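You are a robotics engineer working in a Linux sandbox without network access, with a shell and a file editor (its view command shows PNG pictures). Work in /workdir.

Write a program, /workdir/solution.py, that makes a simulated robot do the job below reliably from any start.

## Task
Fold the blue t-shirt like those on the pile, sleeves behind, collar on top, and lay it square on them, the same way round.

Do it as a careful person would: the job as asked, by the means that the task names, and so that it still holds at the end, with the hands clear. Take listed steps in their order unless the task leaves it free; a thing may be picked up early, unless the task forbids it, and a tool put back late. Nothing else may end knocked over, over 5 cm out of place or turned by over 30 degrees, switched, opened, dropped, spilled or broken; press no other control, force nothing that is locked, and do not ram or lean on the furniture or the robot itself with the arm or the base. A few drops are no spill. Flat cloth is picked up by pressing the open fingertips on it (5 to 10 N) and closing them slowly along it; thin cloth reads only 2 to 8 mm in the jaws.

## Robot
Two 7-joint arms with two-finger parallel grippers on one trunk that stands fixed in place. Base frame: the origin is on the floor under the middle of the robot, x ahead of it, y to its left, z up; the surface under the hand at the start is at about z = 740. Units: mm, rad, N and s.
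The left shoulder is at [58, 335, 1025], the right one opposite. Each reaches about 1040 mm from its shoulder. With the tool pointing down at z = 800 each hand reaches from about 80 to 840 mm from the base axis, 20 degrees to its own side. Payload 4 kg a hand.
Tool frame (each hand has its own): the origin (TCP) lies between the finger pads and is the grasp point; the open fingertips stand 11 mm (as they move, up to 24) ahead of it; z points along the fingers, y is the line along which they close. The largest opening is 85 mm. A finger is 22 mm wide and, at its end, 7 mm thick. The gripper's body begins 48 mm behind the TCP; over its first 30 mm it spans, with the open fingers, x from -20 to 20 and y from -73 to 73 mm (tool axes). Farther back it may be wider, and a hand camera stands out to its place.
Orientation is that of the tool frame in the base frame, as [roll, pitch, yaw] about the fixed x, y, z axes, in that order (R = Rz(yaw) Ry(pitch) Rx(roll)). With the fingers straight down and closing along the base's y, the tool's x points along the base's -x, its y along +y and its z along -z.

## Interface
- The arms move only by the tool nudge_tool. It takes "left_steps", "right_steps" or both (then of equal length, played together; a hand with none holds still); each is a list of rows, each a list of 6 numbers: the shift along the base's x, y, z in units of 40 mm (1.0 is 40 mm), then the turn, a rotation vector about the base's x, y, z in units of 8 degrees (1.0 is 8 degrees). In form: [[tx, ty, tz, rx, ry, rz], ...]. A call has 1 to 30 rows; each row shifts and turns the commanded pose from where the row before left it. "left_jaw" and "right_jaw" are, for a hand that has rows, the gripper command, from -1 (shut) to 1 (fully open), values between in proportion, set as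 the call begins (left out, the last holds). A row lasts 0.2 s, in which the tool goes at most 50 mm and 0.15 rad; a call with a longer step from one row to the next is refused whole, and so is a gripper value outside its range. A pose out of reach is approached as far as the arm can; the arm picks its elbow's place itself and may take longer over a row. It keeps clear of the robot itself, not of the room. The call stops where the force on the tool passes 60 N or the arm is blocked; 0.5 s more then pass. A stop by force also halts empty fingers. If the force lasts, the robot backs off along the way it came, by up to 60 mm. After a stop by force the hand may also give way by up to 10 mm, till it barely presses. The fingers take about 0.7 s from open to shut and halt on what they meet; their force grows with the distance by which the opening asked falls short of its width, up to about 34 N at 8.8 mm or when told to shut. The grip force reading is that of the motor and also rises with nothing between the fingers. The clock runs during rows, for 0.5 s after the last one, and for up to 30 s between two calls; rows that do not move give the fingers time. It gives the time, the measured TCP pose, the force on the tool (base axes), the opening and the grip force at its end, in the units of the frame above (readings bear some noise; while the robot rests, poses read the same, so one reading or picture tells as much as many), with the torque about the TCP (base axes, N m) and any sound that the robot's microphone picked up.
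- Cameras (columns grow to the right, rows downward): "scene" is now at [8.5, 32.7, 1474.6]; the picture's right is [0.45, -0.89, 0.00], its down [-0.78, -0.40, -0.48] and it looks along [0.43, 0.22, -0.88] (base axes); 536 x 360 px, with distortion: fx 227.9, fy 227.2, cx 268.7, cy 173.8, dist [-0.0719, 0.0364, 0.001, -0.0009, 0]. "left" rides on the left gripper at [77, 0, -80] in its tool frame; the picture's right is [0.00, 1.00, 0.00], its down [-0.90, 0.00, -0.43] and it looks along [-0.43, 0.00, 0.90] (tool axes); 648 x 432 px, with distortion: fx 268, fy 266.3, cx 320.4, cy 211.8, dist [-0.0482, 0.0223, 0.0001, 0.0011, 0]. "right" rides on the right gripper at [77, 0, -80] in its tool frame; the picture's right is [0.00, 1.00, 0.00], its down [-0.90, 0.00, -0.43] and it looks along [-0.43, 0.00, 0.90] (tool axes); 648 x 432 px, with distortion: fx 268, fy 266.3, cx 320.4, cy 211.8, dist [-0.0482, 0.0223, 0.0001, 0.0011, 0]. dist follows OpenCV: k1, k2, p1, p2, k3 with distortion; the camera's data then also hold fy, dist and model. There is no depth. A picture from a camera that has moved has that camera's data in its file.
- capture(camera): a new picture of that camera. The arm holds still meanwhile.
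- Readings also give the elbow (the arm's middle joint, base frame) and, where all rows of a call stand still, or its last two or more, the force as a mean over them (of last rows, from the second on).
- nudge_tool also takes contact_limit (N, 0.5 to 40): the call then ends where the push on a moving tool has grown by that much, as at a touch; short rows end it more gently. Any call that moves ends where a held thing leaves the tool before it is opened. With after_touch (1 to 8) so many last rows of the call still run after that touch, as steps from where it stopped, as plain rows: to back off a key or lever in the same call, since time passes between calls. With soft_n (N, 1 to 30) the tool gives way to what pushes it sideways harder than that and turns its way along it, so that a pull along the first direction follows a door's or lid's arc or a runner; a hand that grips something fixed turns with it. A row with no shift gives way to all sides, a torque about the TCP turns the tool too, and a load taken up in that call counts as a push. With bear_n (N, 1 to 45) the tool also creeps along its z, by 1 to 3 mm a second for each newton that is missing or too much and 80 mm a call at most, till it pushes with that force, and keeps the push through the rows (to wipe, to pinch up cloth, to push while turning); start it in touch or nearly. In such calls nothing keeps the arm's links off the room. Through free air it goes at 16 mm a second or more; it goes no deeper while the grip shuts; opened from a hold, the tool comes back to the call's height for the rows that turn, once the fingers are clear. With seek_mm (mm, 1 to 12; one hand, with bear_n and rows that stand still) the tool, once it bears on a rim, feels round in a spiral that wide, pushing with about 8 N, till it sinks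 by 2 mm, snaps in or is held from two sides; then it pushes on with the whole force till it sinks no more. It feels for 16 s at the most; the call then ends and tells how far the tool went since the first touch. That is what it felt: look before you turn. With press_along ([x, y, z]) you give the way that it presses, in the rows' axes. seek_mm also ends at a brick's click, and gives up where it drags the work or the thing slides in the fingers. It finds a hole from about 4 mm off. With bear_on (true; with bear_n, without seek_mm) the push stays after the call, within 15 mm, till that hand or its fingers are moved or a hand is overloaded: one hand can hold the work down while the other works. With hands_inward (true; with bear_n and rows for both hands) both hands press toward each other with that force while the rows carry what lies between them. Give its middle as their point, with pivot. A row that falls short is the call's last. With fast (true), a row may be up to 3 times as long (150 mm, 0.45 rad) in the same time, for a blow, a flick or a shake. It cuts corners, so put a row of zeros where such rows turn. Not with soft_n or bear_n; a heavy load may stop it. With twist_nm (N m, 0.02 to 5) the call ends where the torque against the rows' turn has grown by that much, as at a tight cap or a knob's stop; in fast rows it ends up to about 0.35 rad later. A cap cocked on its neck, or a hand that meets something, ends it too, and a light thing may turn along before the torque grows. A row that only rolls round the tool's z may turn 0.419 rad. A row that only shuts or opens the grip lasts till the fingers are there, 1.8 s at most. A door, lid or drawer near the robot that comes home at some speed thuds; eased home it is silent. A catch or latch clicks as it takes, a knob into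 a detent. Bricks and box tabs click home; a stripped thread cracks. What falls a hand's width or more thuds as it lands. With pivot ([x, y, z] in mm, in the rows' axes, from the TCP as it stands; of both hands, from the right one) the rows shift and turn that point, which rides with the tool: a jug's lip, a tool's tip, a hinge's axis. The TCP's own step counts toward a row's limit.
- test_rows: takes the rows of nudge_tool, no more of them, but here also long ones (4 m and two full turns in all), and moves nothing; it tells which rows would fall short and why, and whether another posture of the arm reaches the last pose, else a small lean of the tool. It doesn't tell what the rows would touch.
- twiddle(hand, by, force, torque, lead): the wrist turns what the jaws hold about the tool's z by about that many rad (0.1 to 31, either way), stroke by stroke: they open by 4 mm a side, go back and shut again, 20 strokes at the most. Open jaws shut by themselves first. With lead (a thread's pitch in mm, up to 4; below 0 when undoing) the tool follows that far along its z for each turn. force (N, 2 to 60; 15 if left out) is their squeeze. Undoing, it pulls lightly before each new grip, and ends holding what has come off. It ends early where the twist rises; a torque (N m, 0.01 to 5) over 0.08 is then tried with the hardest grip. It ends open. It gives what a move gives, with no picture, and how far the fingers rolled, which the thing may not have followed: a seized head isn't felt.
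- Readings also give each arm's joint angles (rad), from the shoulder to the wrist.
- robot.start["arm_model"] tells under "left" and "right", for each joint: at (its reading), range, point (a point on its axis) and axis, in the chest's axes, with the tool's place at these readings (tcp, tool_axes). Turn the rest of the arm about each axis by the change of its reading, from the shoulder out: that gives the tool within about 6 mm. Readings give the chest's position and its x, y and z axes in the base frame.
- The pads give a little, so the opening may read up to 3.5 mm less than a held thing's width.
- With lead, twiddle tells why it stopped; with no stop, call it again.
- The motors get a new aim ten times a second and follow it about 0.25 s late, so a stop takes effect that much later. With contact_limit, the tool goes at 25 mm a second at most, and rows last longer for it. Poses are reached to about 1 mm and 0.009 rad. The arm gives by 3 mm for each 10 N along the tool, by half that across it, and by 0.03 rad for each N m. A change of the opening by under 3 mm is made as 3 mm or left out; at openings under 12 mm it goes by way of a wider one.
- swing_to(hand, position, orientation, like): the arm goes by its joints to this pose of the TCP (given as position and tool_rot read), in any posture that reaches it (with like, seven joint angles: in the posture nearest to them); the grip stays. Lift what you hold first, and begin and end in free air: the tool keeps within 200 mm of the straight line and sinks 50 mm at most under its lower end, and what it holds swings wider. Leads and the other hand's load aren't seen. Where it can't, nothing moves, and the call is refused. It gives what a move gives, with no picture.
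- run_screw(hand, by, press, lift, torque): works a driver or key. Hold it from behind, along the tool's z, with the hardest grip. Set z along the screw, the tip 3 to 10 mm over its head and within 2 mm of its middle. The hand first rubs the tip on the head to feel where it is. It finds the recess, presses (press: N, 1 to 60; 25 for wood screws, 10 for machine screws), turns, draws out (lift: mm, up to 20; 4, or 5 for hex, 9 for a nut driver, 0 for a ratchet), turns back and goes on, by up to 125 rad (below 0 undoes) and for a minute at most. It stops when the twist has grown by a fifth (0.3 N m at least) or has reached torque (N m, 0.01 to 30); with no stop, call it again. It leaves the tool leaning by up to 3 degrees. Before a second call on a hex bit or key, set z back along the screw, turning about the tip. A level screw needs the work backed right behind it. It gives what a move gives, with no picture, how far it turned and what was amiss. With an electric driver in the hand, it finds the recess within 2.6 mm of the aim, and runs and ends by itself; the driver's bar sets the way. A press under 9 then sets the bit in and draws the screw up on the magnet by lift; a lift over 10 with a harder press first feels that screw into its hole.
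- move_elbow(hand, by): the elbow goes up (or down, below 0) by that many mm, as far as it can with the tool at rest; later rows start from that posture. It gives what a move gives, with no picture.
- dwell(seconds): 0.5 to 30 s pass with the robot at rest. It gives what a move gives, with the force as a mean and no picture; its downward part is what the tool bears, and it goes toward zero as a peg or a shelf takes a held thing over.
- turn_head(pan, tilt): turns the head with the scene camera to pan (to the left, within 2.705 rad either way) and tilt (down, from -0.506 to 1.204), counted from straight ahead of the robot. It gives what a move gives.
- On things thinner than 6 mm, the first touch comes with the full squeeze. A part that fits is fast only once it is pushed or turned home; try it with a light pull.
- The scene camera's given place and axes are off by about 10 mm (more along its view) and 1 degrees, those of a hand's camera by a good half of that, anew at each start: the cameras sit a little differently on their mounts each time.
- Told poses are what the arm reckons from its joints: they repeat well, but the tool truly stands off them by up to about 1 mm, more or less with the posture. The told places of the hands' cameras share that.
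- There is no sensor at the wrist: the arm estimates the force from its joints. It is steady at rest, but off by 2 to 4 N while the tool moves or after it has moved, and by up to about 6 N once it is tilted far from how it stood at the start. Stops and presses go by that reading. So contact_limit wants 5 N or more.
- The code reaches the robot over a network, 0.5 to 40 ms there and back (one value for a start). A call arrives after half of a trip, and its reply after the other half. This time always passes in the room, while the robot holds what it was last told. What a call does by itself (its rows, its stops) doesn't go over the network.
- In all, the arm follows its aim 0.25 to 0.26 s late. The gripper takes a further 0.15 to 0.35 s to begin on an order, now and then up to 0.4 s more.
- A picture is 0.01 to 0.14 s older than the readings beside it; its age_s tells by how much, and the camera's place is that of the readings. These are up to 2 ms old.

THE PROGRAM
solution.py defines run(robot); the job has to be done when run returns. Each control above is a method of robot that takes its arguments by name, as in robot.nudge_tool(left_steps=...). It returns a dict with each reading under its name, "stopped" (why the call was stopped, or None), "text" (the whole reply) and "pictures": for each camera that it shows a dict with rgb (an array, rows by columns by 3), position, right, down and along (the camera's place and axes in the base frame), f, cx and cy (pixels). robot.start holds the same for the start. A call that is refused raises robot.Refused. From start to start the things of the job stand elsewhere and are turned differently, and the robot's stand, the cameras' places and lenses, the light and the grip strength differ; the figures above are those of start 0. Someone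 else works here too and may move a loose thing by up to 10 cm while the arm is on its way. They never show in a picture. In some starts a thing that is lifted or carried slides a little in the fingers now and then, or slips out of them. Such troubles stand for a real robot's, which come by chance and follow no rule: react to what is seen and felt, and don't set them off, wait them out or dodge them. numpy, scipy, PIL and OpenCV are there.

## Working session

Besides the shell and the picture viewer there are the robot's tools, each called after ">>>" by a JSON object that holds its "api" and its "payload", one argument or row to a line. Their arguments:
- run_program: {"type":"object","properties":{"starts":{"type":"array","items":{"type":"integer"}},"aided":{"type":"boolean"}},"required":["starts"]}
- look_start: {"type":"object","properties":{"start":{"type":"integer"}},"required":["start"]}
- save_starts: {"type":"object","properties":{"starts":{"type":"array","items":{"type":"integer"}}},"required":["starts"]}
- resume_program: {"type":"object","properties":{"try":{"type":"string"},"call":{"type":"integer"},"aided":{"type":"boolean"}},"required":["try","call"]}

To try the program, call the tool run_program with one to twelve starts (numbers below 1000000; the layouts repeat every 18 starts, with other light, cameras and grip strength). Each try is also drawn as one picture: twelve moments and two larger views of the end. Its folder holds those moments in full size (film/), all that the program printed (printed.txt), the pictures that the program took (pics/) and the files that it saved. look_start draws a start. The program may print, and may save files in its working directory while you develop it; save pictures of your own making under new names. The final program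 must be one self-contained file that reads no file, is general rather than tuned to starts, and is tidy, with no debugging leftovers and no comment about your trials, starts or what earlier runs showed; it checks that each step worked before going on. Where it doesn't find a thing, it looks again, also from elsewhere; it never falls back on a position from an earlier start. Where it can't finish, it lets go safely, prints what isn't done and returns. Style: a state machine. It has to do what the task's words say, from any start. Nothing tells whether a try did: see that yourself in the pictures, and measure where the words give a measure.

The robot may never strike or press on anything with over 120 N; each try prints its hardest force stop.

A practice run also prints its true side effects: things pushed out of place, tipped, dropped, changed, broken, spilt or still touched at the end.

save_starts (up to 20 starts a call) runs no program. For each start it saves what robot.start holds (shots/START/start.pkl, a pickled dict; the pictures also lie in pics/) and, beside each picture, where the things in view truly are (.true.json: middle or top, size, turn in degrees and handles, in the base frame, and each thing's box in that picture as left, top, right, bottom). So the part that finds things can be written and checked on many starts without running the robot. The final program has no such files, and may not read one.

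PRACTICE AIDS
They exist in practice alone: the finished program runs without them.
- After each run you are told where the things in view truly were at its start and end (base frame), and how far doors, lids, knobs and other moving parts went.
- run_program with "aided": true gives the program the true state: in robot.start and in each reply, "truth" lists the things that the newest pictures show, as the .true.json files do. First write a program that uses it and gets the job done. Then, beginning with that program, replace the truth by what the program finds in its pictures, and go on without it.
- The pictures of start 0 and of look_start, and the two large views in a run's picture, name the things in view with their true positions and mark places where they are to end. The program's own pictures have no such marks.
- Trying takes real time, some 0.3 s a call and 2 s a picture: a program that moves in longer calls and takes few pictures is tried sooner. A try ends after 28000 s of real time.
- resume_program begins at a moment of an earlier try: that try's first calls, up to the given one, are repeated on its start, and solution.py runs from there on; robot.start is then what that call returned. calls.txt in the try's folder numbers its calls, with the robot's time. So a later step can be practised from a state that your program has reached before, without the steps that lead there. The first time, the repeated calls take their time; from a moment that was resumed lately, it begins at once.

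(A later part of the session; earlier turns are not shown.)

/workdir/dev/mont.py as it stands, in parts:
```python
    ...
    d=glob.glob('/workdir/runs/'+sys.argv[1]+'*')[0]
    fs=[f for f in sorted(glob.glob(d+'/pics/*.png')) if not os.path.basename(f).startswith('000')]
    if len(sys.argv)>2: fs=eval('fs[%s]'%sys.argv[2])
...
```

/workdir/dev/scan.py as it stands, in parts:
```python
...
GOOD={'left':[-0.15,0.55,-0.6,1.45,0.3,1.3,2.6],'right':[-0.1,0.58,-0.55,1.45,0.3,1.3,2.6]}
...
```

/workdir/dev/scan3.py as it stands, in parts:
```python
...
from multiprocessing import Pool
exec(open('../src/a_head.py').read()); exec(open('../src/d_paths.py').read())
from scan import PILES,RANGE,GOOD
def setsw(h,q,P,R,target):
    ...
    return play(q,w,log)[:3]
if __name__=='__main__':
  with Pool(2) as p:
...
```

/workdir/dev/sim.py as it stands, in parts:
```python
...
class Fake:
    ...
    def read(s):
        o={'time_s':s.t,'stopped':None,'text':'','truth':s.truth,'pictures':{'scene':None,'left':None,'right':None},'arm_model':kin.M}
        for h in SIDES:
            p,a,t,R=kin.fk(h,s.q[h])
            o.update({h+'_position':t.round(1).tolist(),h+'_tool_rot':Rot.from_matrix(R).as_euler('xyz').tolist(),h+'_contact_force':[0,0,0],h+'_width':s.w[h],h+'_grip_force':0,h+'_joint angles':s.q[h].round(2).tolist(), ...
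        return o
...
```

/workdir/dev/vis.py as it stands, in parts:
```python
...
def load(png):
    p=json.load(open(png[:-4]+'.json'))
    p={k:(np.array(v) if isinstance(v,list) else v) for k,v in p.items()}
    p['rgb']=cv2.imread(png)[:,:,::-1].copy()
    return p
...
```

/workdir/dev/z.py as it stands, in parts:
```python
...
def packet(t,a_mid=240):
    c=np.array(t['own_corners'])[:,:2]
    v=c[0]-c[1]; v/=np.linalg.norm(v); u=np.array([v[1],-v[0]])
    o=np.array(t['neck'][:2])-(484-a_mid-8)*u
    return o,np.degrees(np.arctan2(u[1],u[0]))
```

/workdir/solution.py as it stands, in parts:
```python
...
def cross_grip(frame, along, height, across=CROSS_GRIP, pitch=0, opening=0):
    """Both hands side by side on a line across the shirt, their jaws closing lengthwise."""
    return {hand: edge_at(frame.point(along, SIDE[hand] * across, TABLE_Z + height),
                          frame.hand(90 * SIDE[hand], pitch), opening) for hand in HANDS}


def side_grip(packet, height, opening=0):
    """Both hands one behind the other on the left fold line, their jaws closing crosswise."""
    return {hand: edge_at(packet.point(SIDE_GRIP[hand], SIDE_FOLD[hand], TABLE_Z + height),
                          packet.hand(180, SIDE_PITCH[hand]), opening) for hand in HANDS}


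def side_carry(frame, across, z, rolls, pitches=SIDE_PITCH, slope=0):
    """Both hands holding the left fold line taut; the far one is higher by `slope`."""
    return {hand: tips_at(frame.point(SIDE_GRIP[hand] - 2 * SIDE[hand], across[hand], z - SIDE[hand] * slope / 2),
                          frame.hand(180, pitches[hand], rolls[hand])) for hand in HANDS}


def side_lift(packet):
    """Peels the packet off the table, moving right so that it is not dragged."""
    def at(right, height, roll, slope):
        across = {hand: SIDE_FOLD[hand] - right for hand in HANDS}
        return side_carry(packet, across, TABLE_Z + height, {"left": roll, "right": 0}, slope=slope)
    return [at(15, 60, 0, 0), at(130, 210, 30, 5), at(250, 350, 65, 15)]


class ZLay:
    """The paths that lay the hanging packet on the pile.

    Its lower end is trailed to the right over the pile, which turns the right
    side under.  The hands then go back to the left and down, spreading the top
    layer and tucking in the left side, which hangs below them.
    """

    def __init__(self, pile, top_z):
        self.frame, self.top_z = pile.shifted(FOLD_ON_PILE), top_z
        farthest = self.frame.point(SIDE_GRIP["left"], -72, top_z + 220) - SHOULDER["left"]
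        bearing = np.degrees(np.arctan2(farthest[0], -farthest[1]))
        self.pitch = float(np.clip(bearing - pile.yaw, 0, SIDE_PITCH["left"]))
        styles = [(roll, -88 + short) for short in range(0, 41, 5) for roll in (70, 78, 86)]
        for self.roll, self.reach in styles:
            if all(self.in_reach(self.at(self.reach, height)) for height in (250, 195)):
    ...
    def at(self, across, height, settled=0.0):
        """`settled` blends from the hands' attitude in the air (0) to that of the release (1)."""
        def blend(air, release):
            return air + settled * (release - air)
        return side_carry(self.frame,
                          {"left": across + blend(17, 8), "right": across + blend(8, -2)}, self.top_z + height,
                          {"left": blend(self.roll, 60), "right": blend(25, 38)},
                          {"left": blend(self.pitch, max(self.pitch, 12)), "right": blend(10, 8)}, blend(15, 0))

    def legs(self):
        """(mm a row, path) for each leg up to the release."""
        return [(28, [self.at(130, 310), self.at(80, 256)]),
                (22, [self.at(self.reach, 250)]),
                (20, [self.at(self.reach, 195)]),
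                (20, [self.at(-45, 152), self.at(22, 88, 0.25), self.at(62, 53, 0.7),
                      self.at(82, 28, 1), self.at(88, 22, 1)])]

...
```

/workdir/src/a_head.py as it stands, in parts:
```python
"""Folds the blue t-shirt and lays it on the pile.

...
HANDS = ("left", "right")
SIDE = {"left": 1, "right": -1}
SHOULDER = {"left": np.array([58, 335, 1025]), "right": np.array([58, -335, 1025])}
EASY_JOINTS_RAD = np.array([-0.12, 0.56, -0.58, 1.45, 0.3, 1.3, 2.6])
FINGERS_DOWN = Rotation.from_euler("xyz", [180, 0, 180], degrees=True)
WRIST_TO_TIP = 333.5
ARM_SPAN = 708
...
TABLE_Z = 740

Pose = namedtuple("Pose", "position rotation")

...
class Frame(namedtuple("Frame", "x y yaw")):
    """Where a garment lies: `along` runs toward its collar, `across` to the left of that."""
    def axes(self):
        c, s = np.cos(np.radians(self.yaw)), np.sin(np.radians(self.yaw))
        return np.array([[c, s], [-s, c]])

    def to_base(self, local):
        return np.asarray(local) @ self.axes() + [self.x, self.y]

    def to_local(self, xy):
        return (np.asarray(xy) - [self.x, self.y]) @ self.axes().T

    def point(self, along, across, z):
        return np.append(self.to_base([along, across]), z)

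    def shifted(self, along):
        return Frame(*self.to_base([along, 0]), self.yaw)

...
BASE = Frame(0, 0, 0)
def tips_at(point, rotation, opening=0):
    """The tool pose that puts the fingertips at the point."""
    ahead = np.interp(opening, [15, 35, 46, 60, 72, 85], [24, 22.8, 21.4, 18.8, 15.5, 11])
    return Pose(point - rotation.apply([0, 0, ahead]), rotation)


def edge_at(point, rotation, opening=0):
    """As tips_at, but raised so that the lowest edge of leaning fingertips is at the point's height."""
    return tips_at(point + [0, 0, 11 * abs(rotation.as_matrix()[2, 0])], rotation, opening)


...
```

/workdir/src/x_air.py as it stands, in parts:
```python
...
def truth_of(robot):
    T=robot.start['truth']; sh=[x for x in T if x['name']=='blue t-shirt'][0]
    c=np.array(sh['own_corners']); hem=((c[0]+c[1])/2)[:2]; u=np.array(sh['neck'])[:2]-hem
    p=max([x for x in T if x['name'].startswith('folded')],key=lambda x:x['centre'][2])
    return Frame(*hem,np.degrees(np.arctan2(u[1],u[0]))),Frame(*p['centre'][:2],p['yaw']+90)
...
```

View /tmp/b.png

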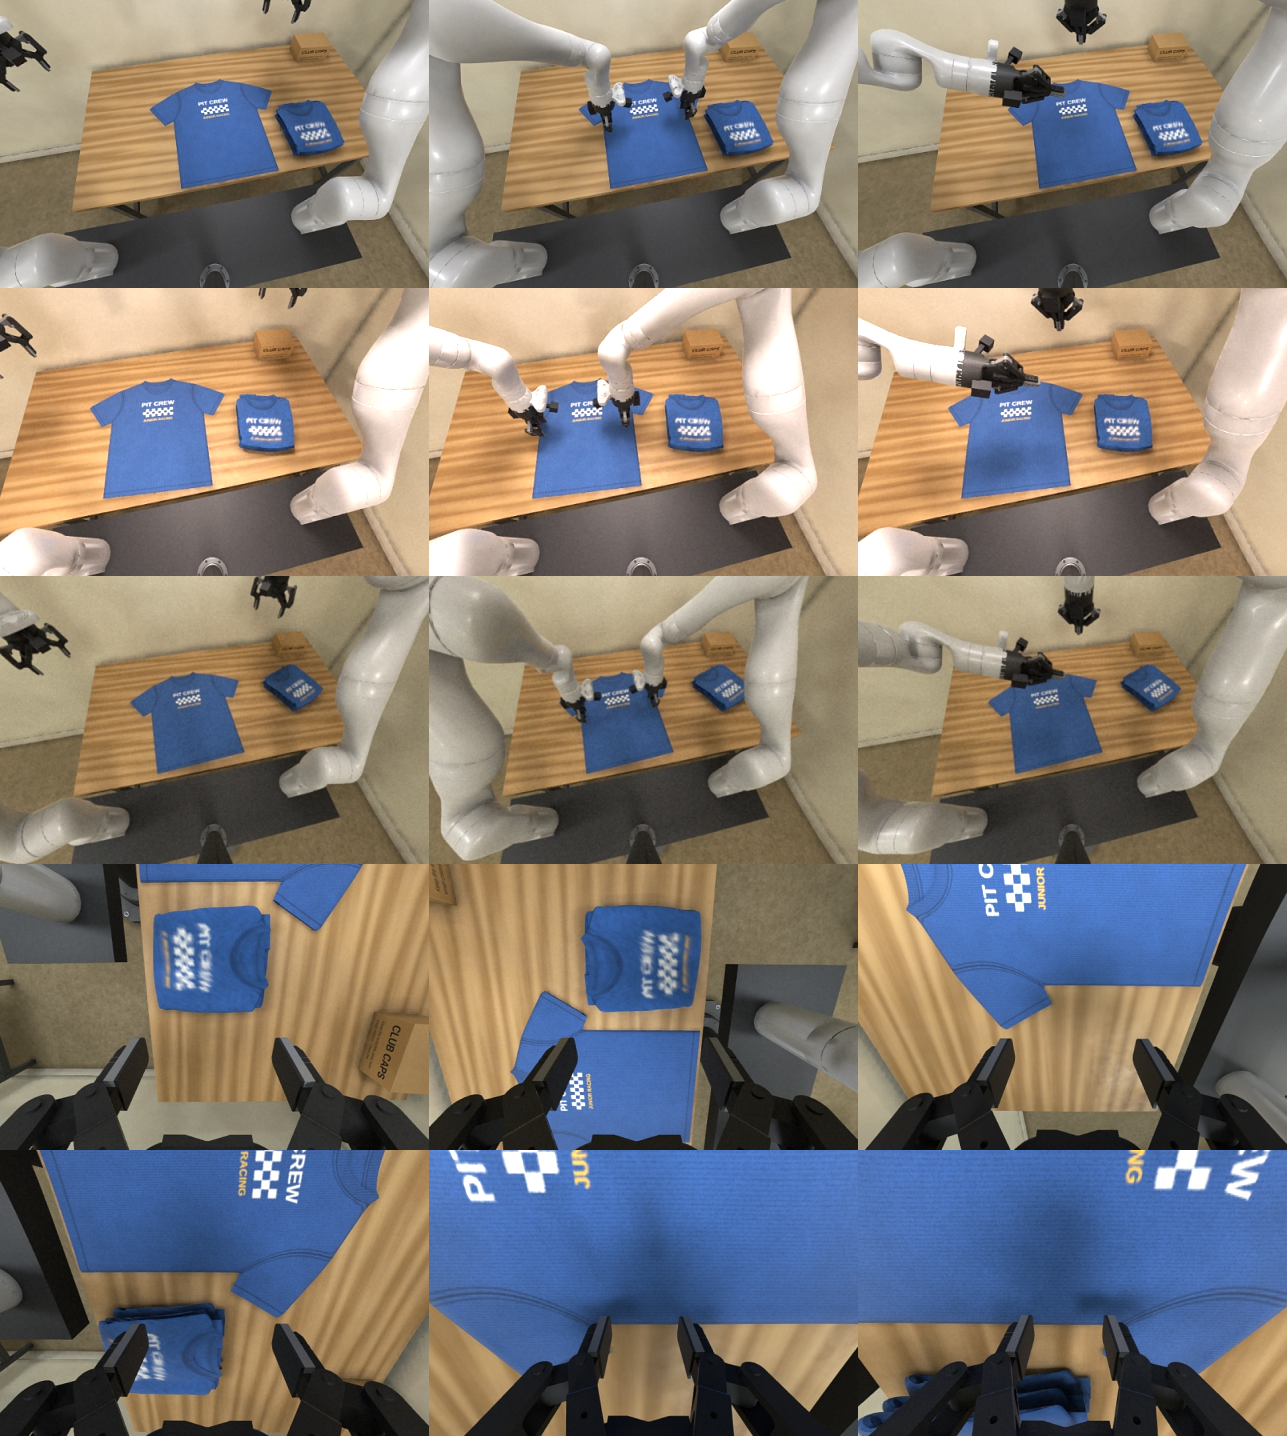

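```bash
cd /workdir/src; cat > b_view.py <<'E'
class View:
    """One picture, with the blue cloth in it marked."""

    def __init__(self, picture):
        self.position = np.array(picture["position"], float)
        self.axes = np.array([picture["right"], picture["down"], picture["along"]], float)
        self.lens = np.array([[picture["f"], 0, picture["cx"]], [0, picture["fy"], picture["cy"]], [0, 0, 1]])
        self.distortion = np.array(picture["dist"], float)
        rgb = cv2.GaussianBlur(np.asarray(picture["rgb"], np.float32), (0, 0), 0.7)
        blueness = (rgb[..., 2] - rgb[..., 0]) / (rgb.sum(axis=2) + 30)
        self.blue = blueness > 0.08
        self.wood = blueness < -0.1
        contours = cv2.findContours(self.blue.astype(np.uint8), cv2.RETR_EXTERNAL, cv2.CHAIN_APPROX_NONE)[0]
        self.contours = [contour for contour in contours if cv2.contourArea(contour) > 100]
        self.cloth = cv2.drawContours(np.zeros(self.blue.shape, np.uint8), self.contours, -1, 1, cv2.FILLED) > 0

    def to_plane(self, pixels, z):
        """Where the rays through the pixels meet the level plane at height z."""
        ideal = cv2.undistortPoints(np.asarray(pixels, float).reshape(-1, 1, 2), self.lens, self.distortion)
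        rays = np.column_stack([ideal.reshape(-1, 2), np.ones(len(ideal))]) @ self.axes
        return self.position[:2] + rays[:, :2] * ((z - self.position[2]) / np.minimum(rays[:, 2:], -0.05))

    def sample(self, mask, xy, z):
        """The mask's value where the points of that plane show; False outside the picture."""
        seen = (np.insert(xy.reshape(-1, 2), 2, z, axis=1) - self.position) @ self.axes.T
        ahead = seen[:, 2] > 0.4 * np.linalg.norm(seen, axis=1)
        seen[~ahead] = [0, 0, 1]
        pixels = cv2.projectPoints(seen, np.zeros(3), np.zeros(3), self.lens, self.distortion)[0]
        column, row = np.rint(pixels.reshape(-1, 2)).astype(int).T
        valid = ahead & (column >= 0) & (column < mask.shape[1]) & (row >= 0) & (row < mask.shape[0])
        return (valid & mask[row * valid, column * valid]).reshape(xy.shape[:-1])

    def edges(self, z):
        """Points of the plane at height z where cloth borders on the bare table."""
        if not self.contours:
            return np.empty((0, 2))
        pixels = np.vstack(self.contours).reshape(-1, 2)
        by_wood = cv2.dilate((self.wood & ~self.cloth).astype(np.uint8), np.ones((7, 7), np.uint8))
        by_wood[[0, -1]] = by_wood[:, [0, -1]] = 0
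        pixels = pixels[by_wood[pixels[:, 1], pixels[:, 0]] > 0]
        return self.to_plane(pixels, z) if len(pixels) else np.empty((0, 2))


E
cd ../dev; cat > v1.py <<'E'
import glob,json
exec(open('../src/a_head.py').read()); exec(open('../src/b_view.py').read())
from vis import load
def truth(k):
    T=json.load(open(f'../shots/{k%18}/pics/000_scene.true.json'))['things']; sh=[x for x in T if x['name']=='blue t-shirt'][0]
    c=np.array(sh['own_corners']); hem=((c[0]+c[1])/2)[:2]; u=np.array(sh['neck'])[:2]-hem
    p=max([x for x in T if x['name'].startswith('folded')],key=lambda x:x['centre'][2])
    return Frame(*hem,np.degrees(np.arctan2(u[1],u[0]))),Frame(*p['centre'][:2],p['yaw']+90)
if __name__=='__main__':
  A=np.full((900,900,3),255,np.uint8); B=np.full((900,700,3),255,np.uint8)
  sa=lambda p:(int(450-p[1]*1.5),int(850-p[0]*1.5)); sb=lambda p:(int(350-p[1]*2.2),int(450-p[0]*2.2))
  for v in range(-300,551,50):
    cv2.line(A,sa((v,-300)),sa((v,300)),(210,)*3);cv2.line(A,sa((-30,v)),sa((550,v)),(210,)*3); cv2.putText(A,str(v),sa((v,298)),0,.4,0); cv2.putText(A,str(v),sa((-20,v)),0,.4,0)
  for v in range(-140,141,20):
    cv2.line(B,sb((v,-150)),sb((v,150)),(210,)*3);cv2.line(B,sb((-150,v)),sb((150,v)),(210,)*3); cv2.putText(B,str(v),sb((v,158)),0,.4,0); cv2.putText(B,str(v),sb((-160,v+5)),0,.4,0)
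  cols=[(255,0,0),(0,150,0),(0,0,255),(0,150,200),(200,0,200),(0,0,0)]
  for d,col in zip(sorted(glob.glob('../runs/019_*')),cols):
    sh,pl=truth(int(d.split('start')[1])); f=[x for x in sorted(glob.glob(d+'/pics/*.png'))[3:] if 'scene' not in x]
    for x in f[2:4]:
        for p in sh.to_local(View(load(x)).edges(742)): cv2.circle(A,sa(p),0,col)
    for x in f[:2]:
        V=View(load(x))
        for p in pl.to_local(V.edges(792)): cv2.circle(B,sb(p),0,col)
        pr=np.argwhere(V.cloth&~V.blue)[:,::-1]; q=pl.to_local(V.to_plane(pr,800)); q=q[(abs(q)<110).all(1)]
        print(d[-7:],'print',q.mean(0).round(1),np.percentile(q,[2,98],axis=0).T.round(0).tolist())
  cv2.imwrite('/tmp/b.png',np.hstack([A,B]))
E
python3 v1.py
```

```text
start19 print [-50.9   5.2] [[-92.0, -8.0], [-50.0, 62.0]]
start19 print [-48.    2.2] [[-90.0, -5.0], [-49.0, 62.0]]
start23 print [-55.2  10. ] [[-103.0, -10.0], [-48.0, 70.0]]
start23 print [-39.1  -1.4] [[-87.0, 6.0], [-57.0, 62.0]]
start24 print [-51.    7.4] [[-97.0, -8.0], [-50.0, 66.0]]
start24 print [-41.8   1.3] [[-88.0, 2.0], [-52.0, 63.0]]
start25 print [-48.7  -2.6] [[-94.0, -6.0], [-59.0, 57.0]]
start25 print [-43.9   8.8] [[-89.0, -1.0], [-44.0, 70.0]]
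start34 print [-47.4   5.5] [[-92.0, -5.0], [-50.0, 63.0]]
start34 print [-44.2   3.8] [[-89.0, -1.0], [-48.0, 64.0]]
start35 print [-48.2  15.1] [[-90.0, -5.0], [-39.0, 72.0]]
start35 print [-48.1  -8.1] [[-90.0, -4.0], [-59.0, 53.0]]
```

View /tmp/b.png

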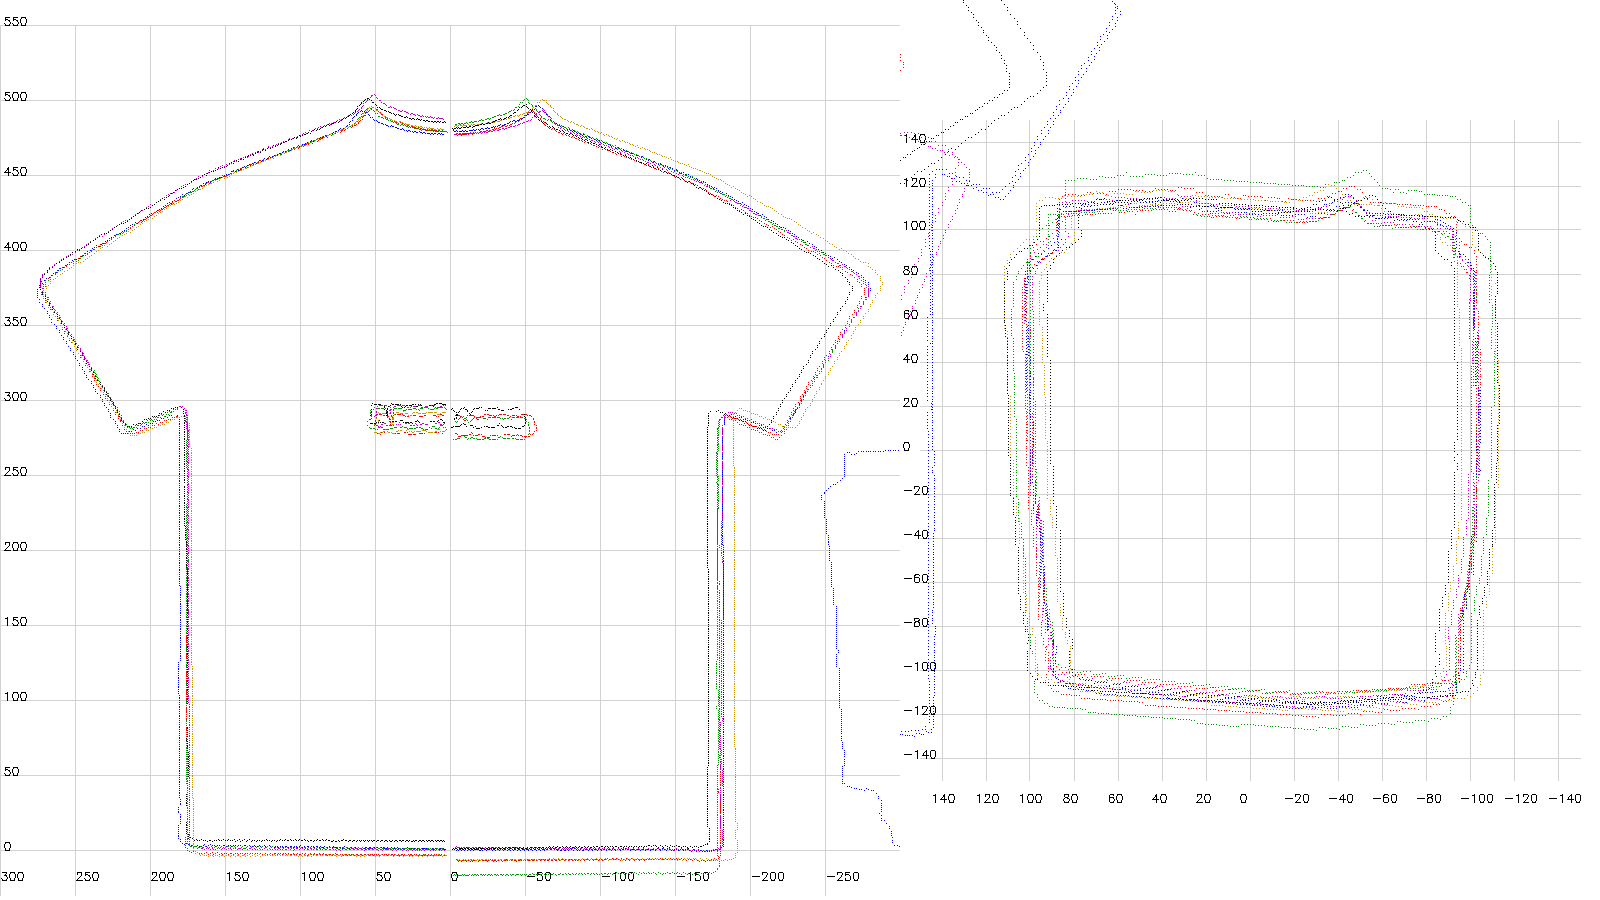

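```bash
cd /workdir/src; cat > b_find.py <<'E'
def mirrored(left_half):
    """A closed outline from its left half, given as (along, across) from the near to the far end."""
    half = np.array(left_half, float)
    return np.vstack([half, half[::-1] * [1, -1], half[:1]])


# The shirt spread out (from the middle of its hem), folded across (from the fold) and folded up (from its middle).
FLAT_SHIRT = mirrored([(0, 178), (291, 178), (279, 217), (375, 277), (447, 165), (484, 68), (498, 54), (483, 32)])
PACKET = mirrored([(0, 176), (235, 176)])
FOLDED_SHIRT = mirrored([(-111, 92), (-20, 101), (86, 101), (109, 89)])

Sighting = namedtuple("Sighting", "frame support")


def outline_distance(points, outline):
    start, side = outline[:-1], np.diff(outline, axis=0)
    offset = points[:, None] - start
    share = np.clip((offset * side).sum(axis=2) / (side * side).sum(axis=1), 0, 1)
    return np.linalg.norm(offset - share[..., None] * side, axis=2).min(axis=1)


def search(view, outline, z, yaws, cell=6):
    """The rough place on the table where the outline best parts cloth from wood."""
    grid = np.stack(np.meshgrid(np.arange(0, 1100, cell), np.arange(-950, 750, cell), indexing="ij"), axis=-1)
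    cloth = view.sample(view.cloth, grid.astype(float), z)
    evidence = cloth.astype(np.float32) - (view.sample(view.wood, grid.astype(float), z) & ~cloth)
    middle = (outline.min(axis=0) + outline.max(axis=0)) / 2
    radius = int(np.linalg.norm(outline - middle, axis=1).max() / cell) + 7
    best = (-np.inf, None)
    for yaw in yaws:
        corners = Frame(0, 0, yaw).to_base(outline - middle) / cell + radius
        inside = np.zeros((2 * radius + 1,) * 2, np.uint8)
        cv2.fillPoly(inside, [np.rint(corners[:, ::-1]).astype(np.int32)], 1)
        rim = cv2.dilate(inside, np.ones((11, 11), np.uint8)) - inside
        score = cv2.filter2D(evidence, -1, (inside / inside.sum() - rim / rim.sum()).astype(np.float32),
                             borderType=cv2.BORDER_CONSTANT)
        if score.max() > best[0]:
            place = grid[np.unravel_index(score.argmax(), score.shape)]
            best = (score.max(), Frame(*place, yaw).shifted(-middle[0]))
    return best[1]


def locate(view, outline, z, yaws):
    """Fits the outline to the cloth's edges; `support` is the share of it that they bear out."""
    edges, nadir = view.edges(z), view.position[:2]

    def local(fit, points):
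        return Frame(*fit[:3]).to_local(nadir + (points - nadir) * (1 + fit[3] / 100))

    fit = np.append(search(view, outline, z, yaws), 0)
    for tolerance in (25, 12, 7):
        near = edges[outline_distance(local(fit, edges), outline) < tolerance]
        if len(near) < 30:
            return Sighting(Frame(*fit[:3]), 0)
        fit = least_squares(lambda p: np.append(outline_distance(local(p, near), outline), 2 * p[3]), fit,
                            loss="soft_l1", f_scale=3).x
    marks = np.vstack([np.linspace(a, b, int(np.linalg.norm(b - a) / 10) + 1, endpoint=False)
                       for a, b in zip(outline, outline[1:])])
    gaps = np.linalg.norm(marks[:, None] - local(fit, edges), axis=2).min(axis=1)
    return Sighting(Frame(*fit[:3]), np.mean(gaps < 9))


def around(yaw, span):
    return np.arange(yaw - span, yaw + span + 1, 4)


def mean_frame(frames):
    return Frame(*np.mean(frames, axis=0))


E
cd ../dev; cat > v2.py <<'E'
from v1 import *
import time
exec(open('../src/b_find.py').read())
def err(s,t): return '[%3.0f %3.0f %4.1f|%.2f]'%(*t.to_local(s.frame[:2]),s.frame.yaw-t.yaw,s.support)
if __name__=='__main__':
  for d in sorted(glob.glob('../runs/019_*')):
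    sh,pl=truth(int(d.split('start')[1])); F=sorted(glob.glob(d+'/pics/*.png'))[3:]; f=[View(load(x)) for x in F if 'scene' not in x]; s=[View(load(x)) for x in F if 'scene' in x]
    t=time.time()
    print(d[-7:],'scene shirt',err(locate(s[0],FLAT_SHIRT,742,around(0,48)),sh),'pile',*[err(locate(v,FOLDED_SHIRT,775,around(0,44)),pl) for v in s],'%.1fs'%(time.time()-t))
    P=[locate(v,FOLDED_SHIRT,792,around(0,44)) for v in f[:2]]; S=[locate(v,FLAT_SHIRT,742,around(0,20)) for v in f[2:4]]
    print('    pile',*[err(p,pl) for p in P],err(Sighting(mean_frame([p.frame for p in P]),0),pl),'shirt',*[err(p,sh) for p in S],err(Sighting(mean_frame([p.frame for p in S]),0),sh))
E
python3 v2.py
```

```text
start19 scene shirt [  9  -3 -0.4|1.00] pile [-27  31 -2.2|0.92] [-27  30 -2.2|0.92] [-27  31 -2.2|0.92] 1.8s
    pile [ -2  -3 -0.2|1.00] [ -0  -1 -0.2|1.00] [ -1  -2 -0.2|0.00] shirt [ -1   4 -0.1|0.51] [ -0  -5  0.0|0.51] [ -1  -0 -0.1|0.00]
start23 scene shirt [ 18   2 -0.5|0.95] pile [-28  14 -1.4|0.96] [-54  18 -3.6|0.67] [-28  14 -1.7|0.95] 0.9s
    pile [ -7   2 -1.1|1.00] [  8  -5 -1.1|1.00] [  0  -2 -1.1|0.00] shirt [ -0  -1 -0.3|0.50] [  3  17 -14.1|0.26] [  1   8 -7.2|0.00]
start24 scene shirt [ 15   6  0.1|0.95] pile [ -4  37 -5.4|0.78] [ -0  32 -6.8|0.72] [ -5  39 -5.5|0.75] 0.8s
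    pile [ -5  -1 -0.6|1.00] [  5  -2 -0.5|1.00] [ -0  -1 -0.6|0.00] shirt [ -2  -2 -0.2|0.50] [ -5  -2  0.4|0.50] [ -4  -2  0.1|0.00]
start25 scene shirt [ 11 -11 -0.4|0.97] pile [-27  19 -2.5|0.89] [-22  15 -3.5|0.79] [-26  18 -2.6|0.89] 0.9s
    pile [ -2 -10 -0.0|1.00] [  3   6  0.1|1.00] [  1  -2  0.1|0.00] shirt [ -2  -7  0.4|0.50] [ -2 -11  0.4|0.51] [ -2  -9  0.4|0.00]
start34 scene shirt [  9  11  0.4|0.99] pile [ -8  15 -1.3|0.99] [ -6  14 -1.2|0.98] [ -6  14 -1.2|0.99] 0.9s
    pile [ -2  -3 -1.4|1.00] [  1   0 -1.4|1.00] [ -0  -1 -1.4|0.00] shirt [  4  -5  0.2|0.50] [ -1  -4 -0.2|0.51] [  2  -5  0.0|0.00]
start35 scene shirt [ 14 -10  0.2|1.00] pile [-20  29 -4.3|0.89] [-16  25 -5.0|0.84] [-19  28 -4.4|0.88] 1.2s
    pile [ -0   8 -0.9|1.00] [  0 -11 -1.0|1.00] [  0  -1 -1.0|0.00] shirt [  6  -3  0.4|0.51] [  1   5  0.2|0.50] [  3   1  0.3|0.00]
```

```bash
cd /workdir/dev; cat > v3.py <<'E'
from v1 import *
rows=[]
for x in sorted(glob.glob('../shots/*/pics/000_*.png'))+sorted(glob.glob('../runs/019*/pics/*.png')):
    rgb=cv2.GaussianBlur(load(x)['rgb'].astype(np.float32),(0,0),.7); b=(rgb[...,2]-rgb[...,0])/(rgb.sum(2)+30)
    m=cv2.erode((b>0.12).astype(np.uint8),np.ones((7,7)))>0
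    if m.sum()<500: continue
    far=cv2.dilate(m.astype(np.uint8),np.ones((21,21)))==0
    rows.append((np.median(b[m]),np.percentile(b[m],1),np.percentile(b[far],99.5),np.median(b[b<-0.1]),x[3:]))
rows.sort()
for r in rows[:4]+rows[-2:]+sorted(rows,key=lambda r:-r[2])[:5]+sorted(rows,key=lambda r:-r[3])[:2]: print(np.round(r[:4],2),r[4])
x=[x for x in sorted(glob.glob('../runs/019_start23/pics/*.png'))[3:] if 'scene' not in x][3]
p=load(x); V=View(p); cv2.imwrite('/tmp/b.png',np.hstack([p['rgb'][...,::-1],np.dstack([V.blue*255,V.cloth*100,V.wood*255]).astype(np.uint8)]))
E
python3 v3.py
```

```text
[ 0.18  0.14  0.03 -0.25] runs/019_start23/pics/021_right.png
[ 0.19  0.14  0.1  -0.24] runs/019_start23/pics/000_right.png
[ 0.19  0.14  0.09 -0.23] shots/2/pics/000_right.png
[ 0.19  0.15  0.04 -0.24] runs/019_start23/pics/018_right.png
[ 0.29  0.24  0.01 -0.18] runs/019_start35/pics/010_right.png
[ 0.29  0.25  0.02 -0.17] runs/019_start19/pics/010_right.png
[ 0.27  0.22  0.12 -0.15] runs/019_start19/pics/020_left.png
[ 0.27  0.22  0.12 -0.13] runs/019_start35/pics/020_left.png
[ 0.25  0.2   0.1  -0.19] runs/019_start34/pics/018_left.png
[ 0.26  0.19  0.1  -0.17] runs/019_start19/pics/021_right.png
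[ 0.19  0.14  0.1  -0.24] runs/019_start23/pics/000_right.png
[ 0.22  0.17 -0.03 -0.12] runs/019_start23/pics/005_scene.png
[ 0.22  0.19 -0.03 -0.12] runs/019_start25/pics/020_scene.png
```

View /tmp/b.png

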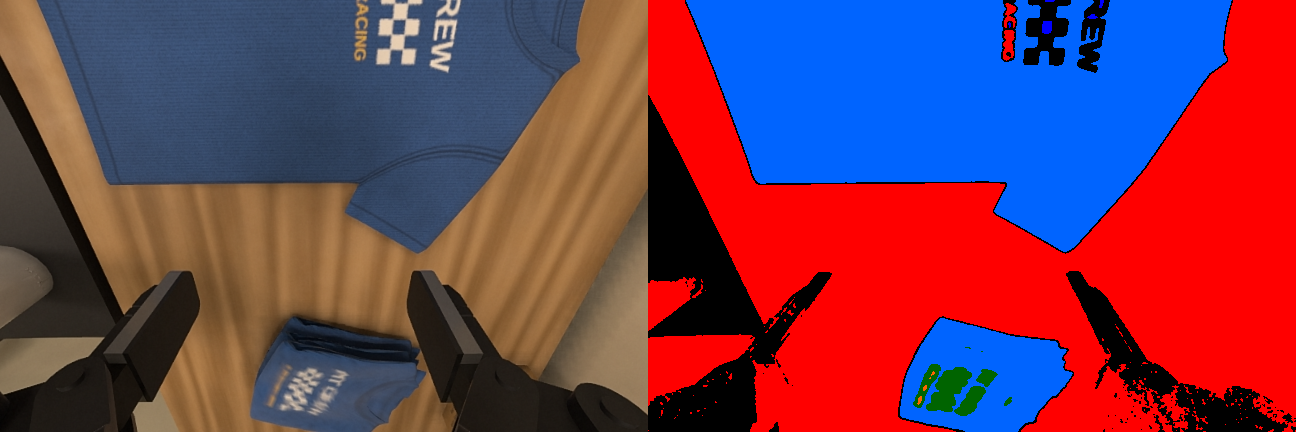

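```bash
cd /workdir/src; python3 - <<'E'
s=open('b_view.py').read()
s=s.replace("""        self.blue = blueness > 0.08
        self.wood = blueness < -0.1
""","""        bluish = blueness[blueness > 0.12]
        cloth_level = np.median(bluish) if len(bluish) > 200 else 0.25    # follows the camera's colour cast
        self.blue = blueness > cloth_level - 0.15
        self.wood = blueness < cloth_level - 0.3
""")
open('b_view.py','w').write(s)
s=open('b_find.py').read()
s=s.replace('def locate(view, outline, z, yaws):','def fit_outline(view, outline, z, guess):').replace("fit = np.append(search(view, outline, z, yaws), 0)\n    for tolerance in (25, 12, 7):","fit = np.append(guess, 0)\n    for tolerance in (35, 20, 12, 7):")
s=s.replace('''def around(yaw, span):
    return np.arange(yaw - span, yaw + span + 1, 4)
''','''def locate(view, outline, z):
    return fit_outline(view, outline, z, search(view, outline, z))
''').replace("def search(view, outline, z, yaws, cell=6):","def search(view, outline, z, cell=6):").replace("for yaw in yaws:","for yaw in range(-44, 45, 4):")
s+='''def print_centre(view, frame, outline, z):
    """The middle of the chest print within the outline, in the frame; None if no print shows."""
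    pixels = np.argwhere(view.cloth & ~view.blue)[:, ::-1]
    if len(pixels) < 200:
        return None
    points = frame.to_local(view.to_plane(pixels, z))
    points = points[((points > outline.min(axis=0) + 12) & (points < outline.max(axis=0) - 12)).all(axis=1)]
    return np.percentile(points, [3, 97], axis=0).mean(axis=0) if len(points) >= 200 else None


def shows_new_cloth(view, earlier):
    """Whether cloth shows where an earlier picture from the same place had none."""
    margin = cv2.dilate(earlier.cloth.astype(np.uint8), np.ones((5, 5), np.uint8))
    return np.count_nonzero(view.cloth & (margin == 0)) > 60


'''
open('b_find.py','w').write(s)
E
cat > d_paths.py <<'E'
# The folds.
CROSS_FOLD = 250                            # from the hem
CROSS_GRIP = 152                            # to each side of the middle
SIDE_GRIP = {"left": 28, "right": 202}      # from the cross fold, for each hand
SIDE_FOLD = {"left": 117, "right": 107}     # to the left of the middle, for each hand
SIDE_SPIN = {"left": 0, "right": 180}       # keeps the cameras outside the pair of hands
SIDE_PITCH = 12
FOLD_ON_PILE = -120                         # where the cross fold goes, from the pile's middle
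PINCH_OPENING = 50


def cross_grip(frame, along, height, across=CROSS_GRIP, pitch=0, opening=0):
    """Both hands side by side on a line across the shirt, their jaws closing lengthwise."""
    return {hand: edge_at(frame.point(along, SIDE[hand] * across, TABLE_Z + height),
                          frame.hand(90 * SIDE[hand], pitch), opening) for hand in HANDS}


def cross_legs(shirt, place):
    """(mm a row, path) for lifting the shirt by its middle and drawing it down flat at the place."""
    taut = CROSS_GRIP + 5
    return [(30, [cross_grip(shirt, CROSS_FOLD, 60, taut), cross_grip(shirt, CROSS_FOLD, 275, taut),
                  cross_grip(place, 290, 270, taut, 23)]),
            (24, [cross_grip(place, 275, 222, taut, 23), cross_grip(place, 60, 35, taut, 23),
                  cross_grip(place, 15, 12, taut, 23)])]


def cross_retreat(place):
    return [cross_grip(place, 0, 45, CROSS_GRIP + 5, 23), cross_grip(place, 70, 200, CROSS_GRIP + 30)]


def side_grip(packet, height, opening=0):
    """Both hands one behind the other on the left fold line, their jaws closing crosswise."""
    return {hand: edge_at(packet.point(SIDE_GRIP[hand], SIDE_FOLD[hand], TABLE_Z + height),
                          packet.hand(SIDE_SPIN[hand], SIDE_PITCH), opening) for hand in HANDS}


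def side_carry(frame, across, z, rolls, left_pitch=SIDE_PITCH, slope=0):
    """Both hands holding the left fold line taut; the far one is higher by `slope`."""
    pitches = {"left": left_pitch, "right": SIDE_PITCH}
    return {hand: tips_at(frame.point(SIDE_GRIP[hand] - 2 * SIDE[hand], across[hand], z - SIDE[hand] * slope / 2),
                          frame.hand(SIDE_SPIN[hand], pitches[hand], rolls[hand])) for hand in HANDS}


def side_lift(packet):
    """Peels the packet off the table, moving right so that it is not dragged."""
    def at(right, height, roll, slope):
        across = {hand: SIDE_FOLD[hand] - right for hand in HANDS}
        return side_carry(packet, across, TABLE_Z + height, {"left": roll, "right": 0}, slope=slope)
    return [at(15, 60, 0, 0), at(130, 210, 18, 4), at(240, 350, 45, 12)]


class ZLay:
    """The paths that lay the hanging packet on the pile.

    Its lower end is trailed to the right over the pile, which turns the right
    side under.  The hands then go back to the left and down, spreading the top
    layer and tucking in the left side, which hangs below them.  The left hand
    leans far over, to reach the pile and to keep its arm off the right one.
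    """

    def __init__(self, pile, top_z):
        self.frame, self.top_z = pile.shifted(FOLD_ON_PILE), top_z
        farthest = self.frame.point(SIDE_GRIP["left"], -72, top_z) - SHOULDER["left"]
        bearing = np.degrees(np.arctan2(farthest[0], -farthest[1]))
        self.pitch = np.clip(bearing - pile.yaw, 0, 18)
        styles = [(roll, turning) for turning in range(-88, -47, 5) for roll in (62, 70, 78, 86)]
        for self.roll, self.turning in styles:
            if all(in_reach(self.at(self.turning, height)) for height in (250, 195)):
                break

    def at(self, across, height, settled=0.0, upright=0):
        """`settled` blends from the hands' attitude in the air (0) to that of the release (1)."""
        def blend(air, release):
            return air + settled * (release - air)
        return side_carry(self.frame, {"left": across + blend(17, 10), "right": across + blend(8, -2)},
                          self.top_z + height, {"left": self.roll - blend(upright, 9), "right": blend(20, 35)},
                          blend(self.pitch, SIDE_PITCH), blend(15, 0))

    def legs(self):
        """(mm a row, path) for each leg up to the release."""
        return [(28, [self.at(130, 300, upright=7), self.at(80, 256, upright=7)]),
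                (22, [self.at(self.turning, 250)]),
                (20, [self.at(self.turning, 195)]),
                (20, [self.at(-45, 152), self.at(22, 88, 0.25), self.at(62, 53, 0.7),
                      self.at(82, 28, 1), self.at(88, 22, 1)])]

    def retreat(self):
        return [self.at(118, 50, 1), self.at(165, 150, 0.5)]


def in_reach(poses):
    return all(np.linalg.norm(pose.position - pose.rotation.apply([0, 0, WRIST_TO_TCP]) - SHOULDER[hand]) < ARM_SPAN
               for hand, pose in poses.items())


E
python3 - <<'E'
s=open('a_head.py').read()
s=s.replace("WRIST_TO_TIP = 333.5","WRIST_TO_TCP = 310").replace("EASY_JOINTS_RAD = np.array([-0.12, 0.56, -0.58, 1.45, 0.3, 1.3, 2.6])\n","")
open('a_head.py','w').write(s)
E
cd ../dev; python3 -c "
from scan3 import *
print(np.round(setsw('left',[-0.4,1.2,-1.4,2.2,1.7,1.2,1.7],np.array([520,430,1050.]),BASE.hand(45).as_matrix(),85),2))
print(np.round(setsw('left',[-0.4,1.2,-1.4,2.2,1.7,1.2,1.7],np.array([520,430,1000.]),BASE.hand(45).as_matrix(),85),2))
print(np.round(setsw('right',GOOD['right'],np.array([580,-330,1100.]),BASE.hand(-60).as_matrix(),12),2))
"
```

```text
[-0.85  1.03 -1.83  1.32  1.08  1.92  1.72]
[-0.87  1.1  -1.8   1.44  1.12  1.84  1.67]
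[-0.15  0.53 -0.31  0.99  0.15  1.63  1.99]
```

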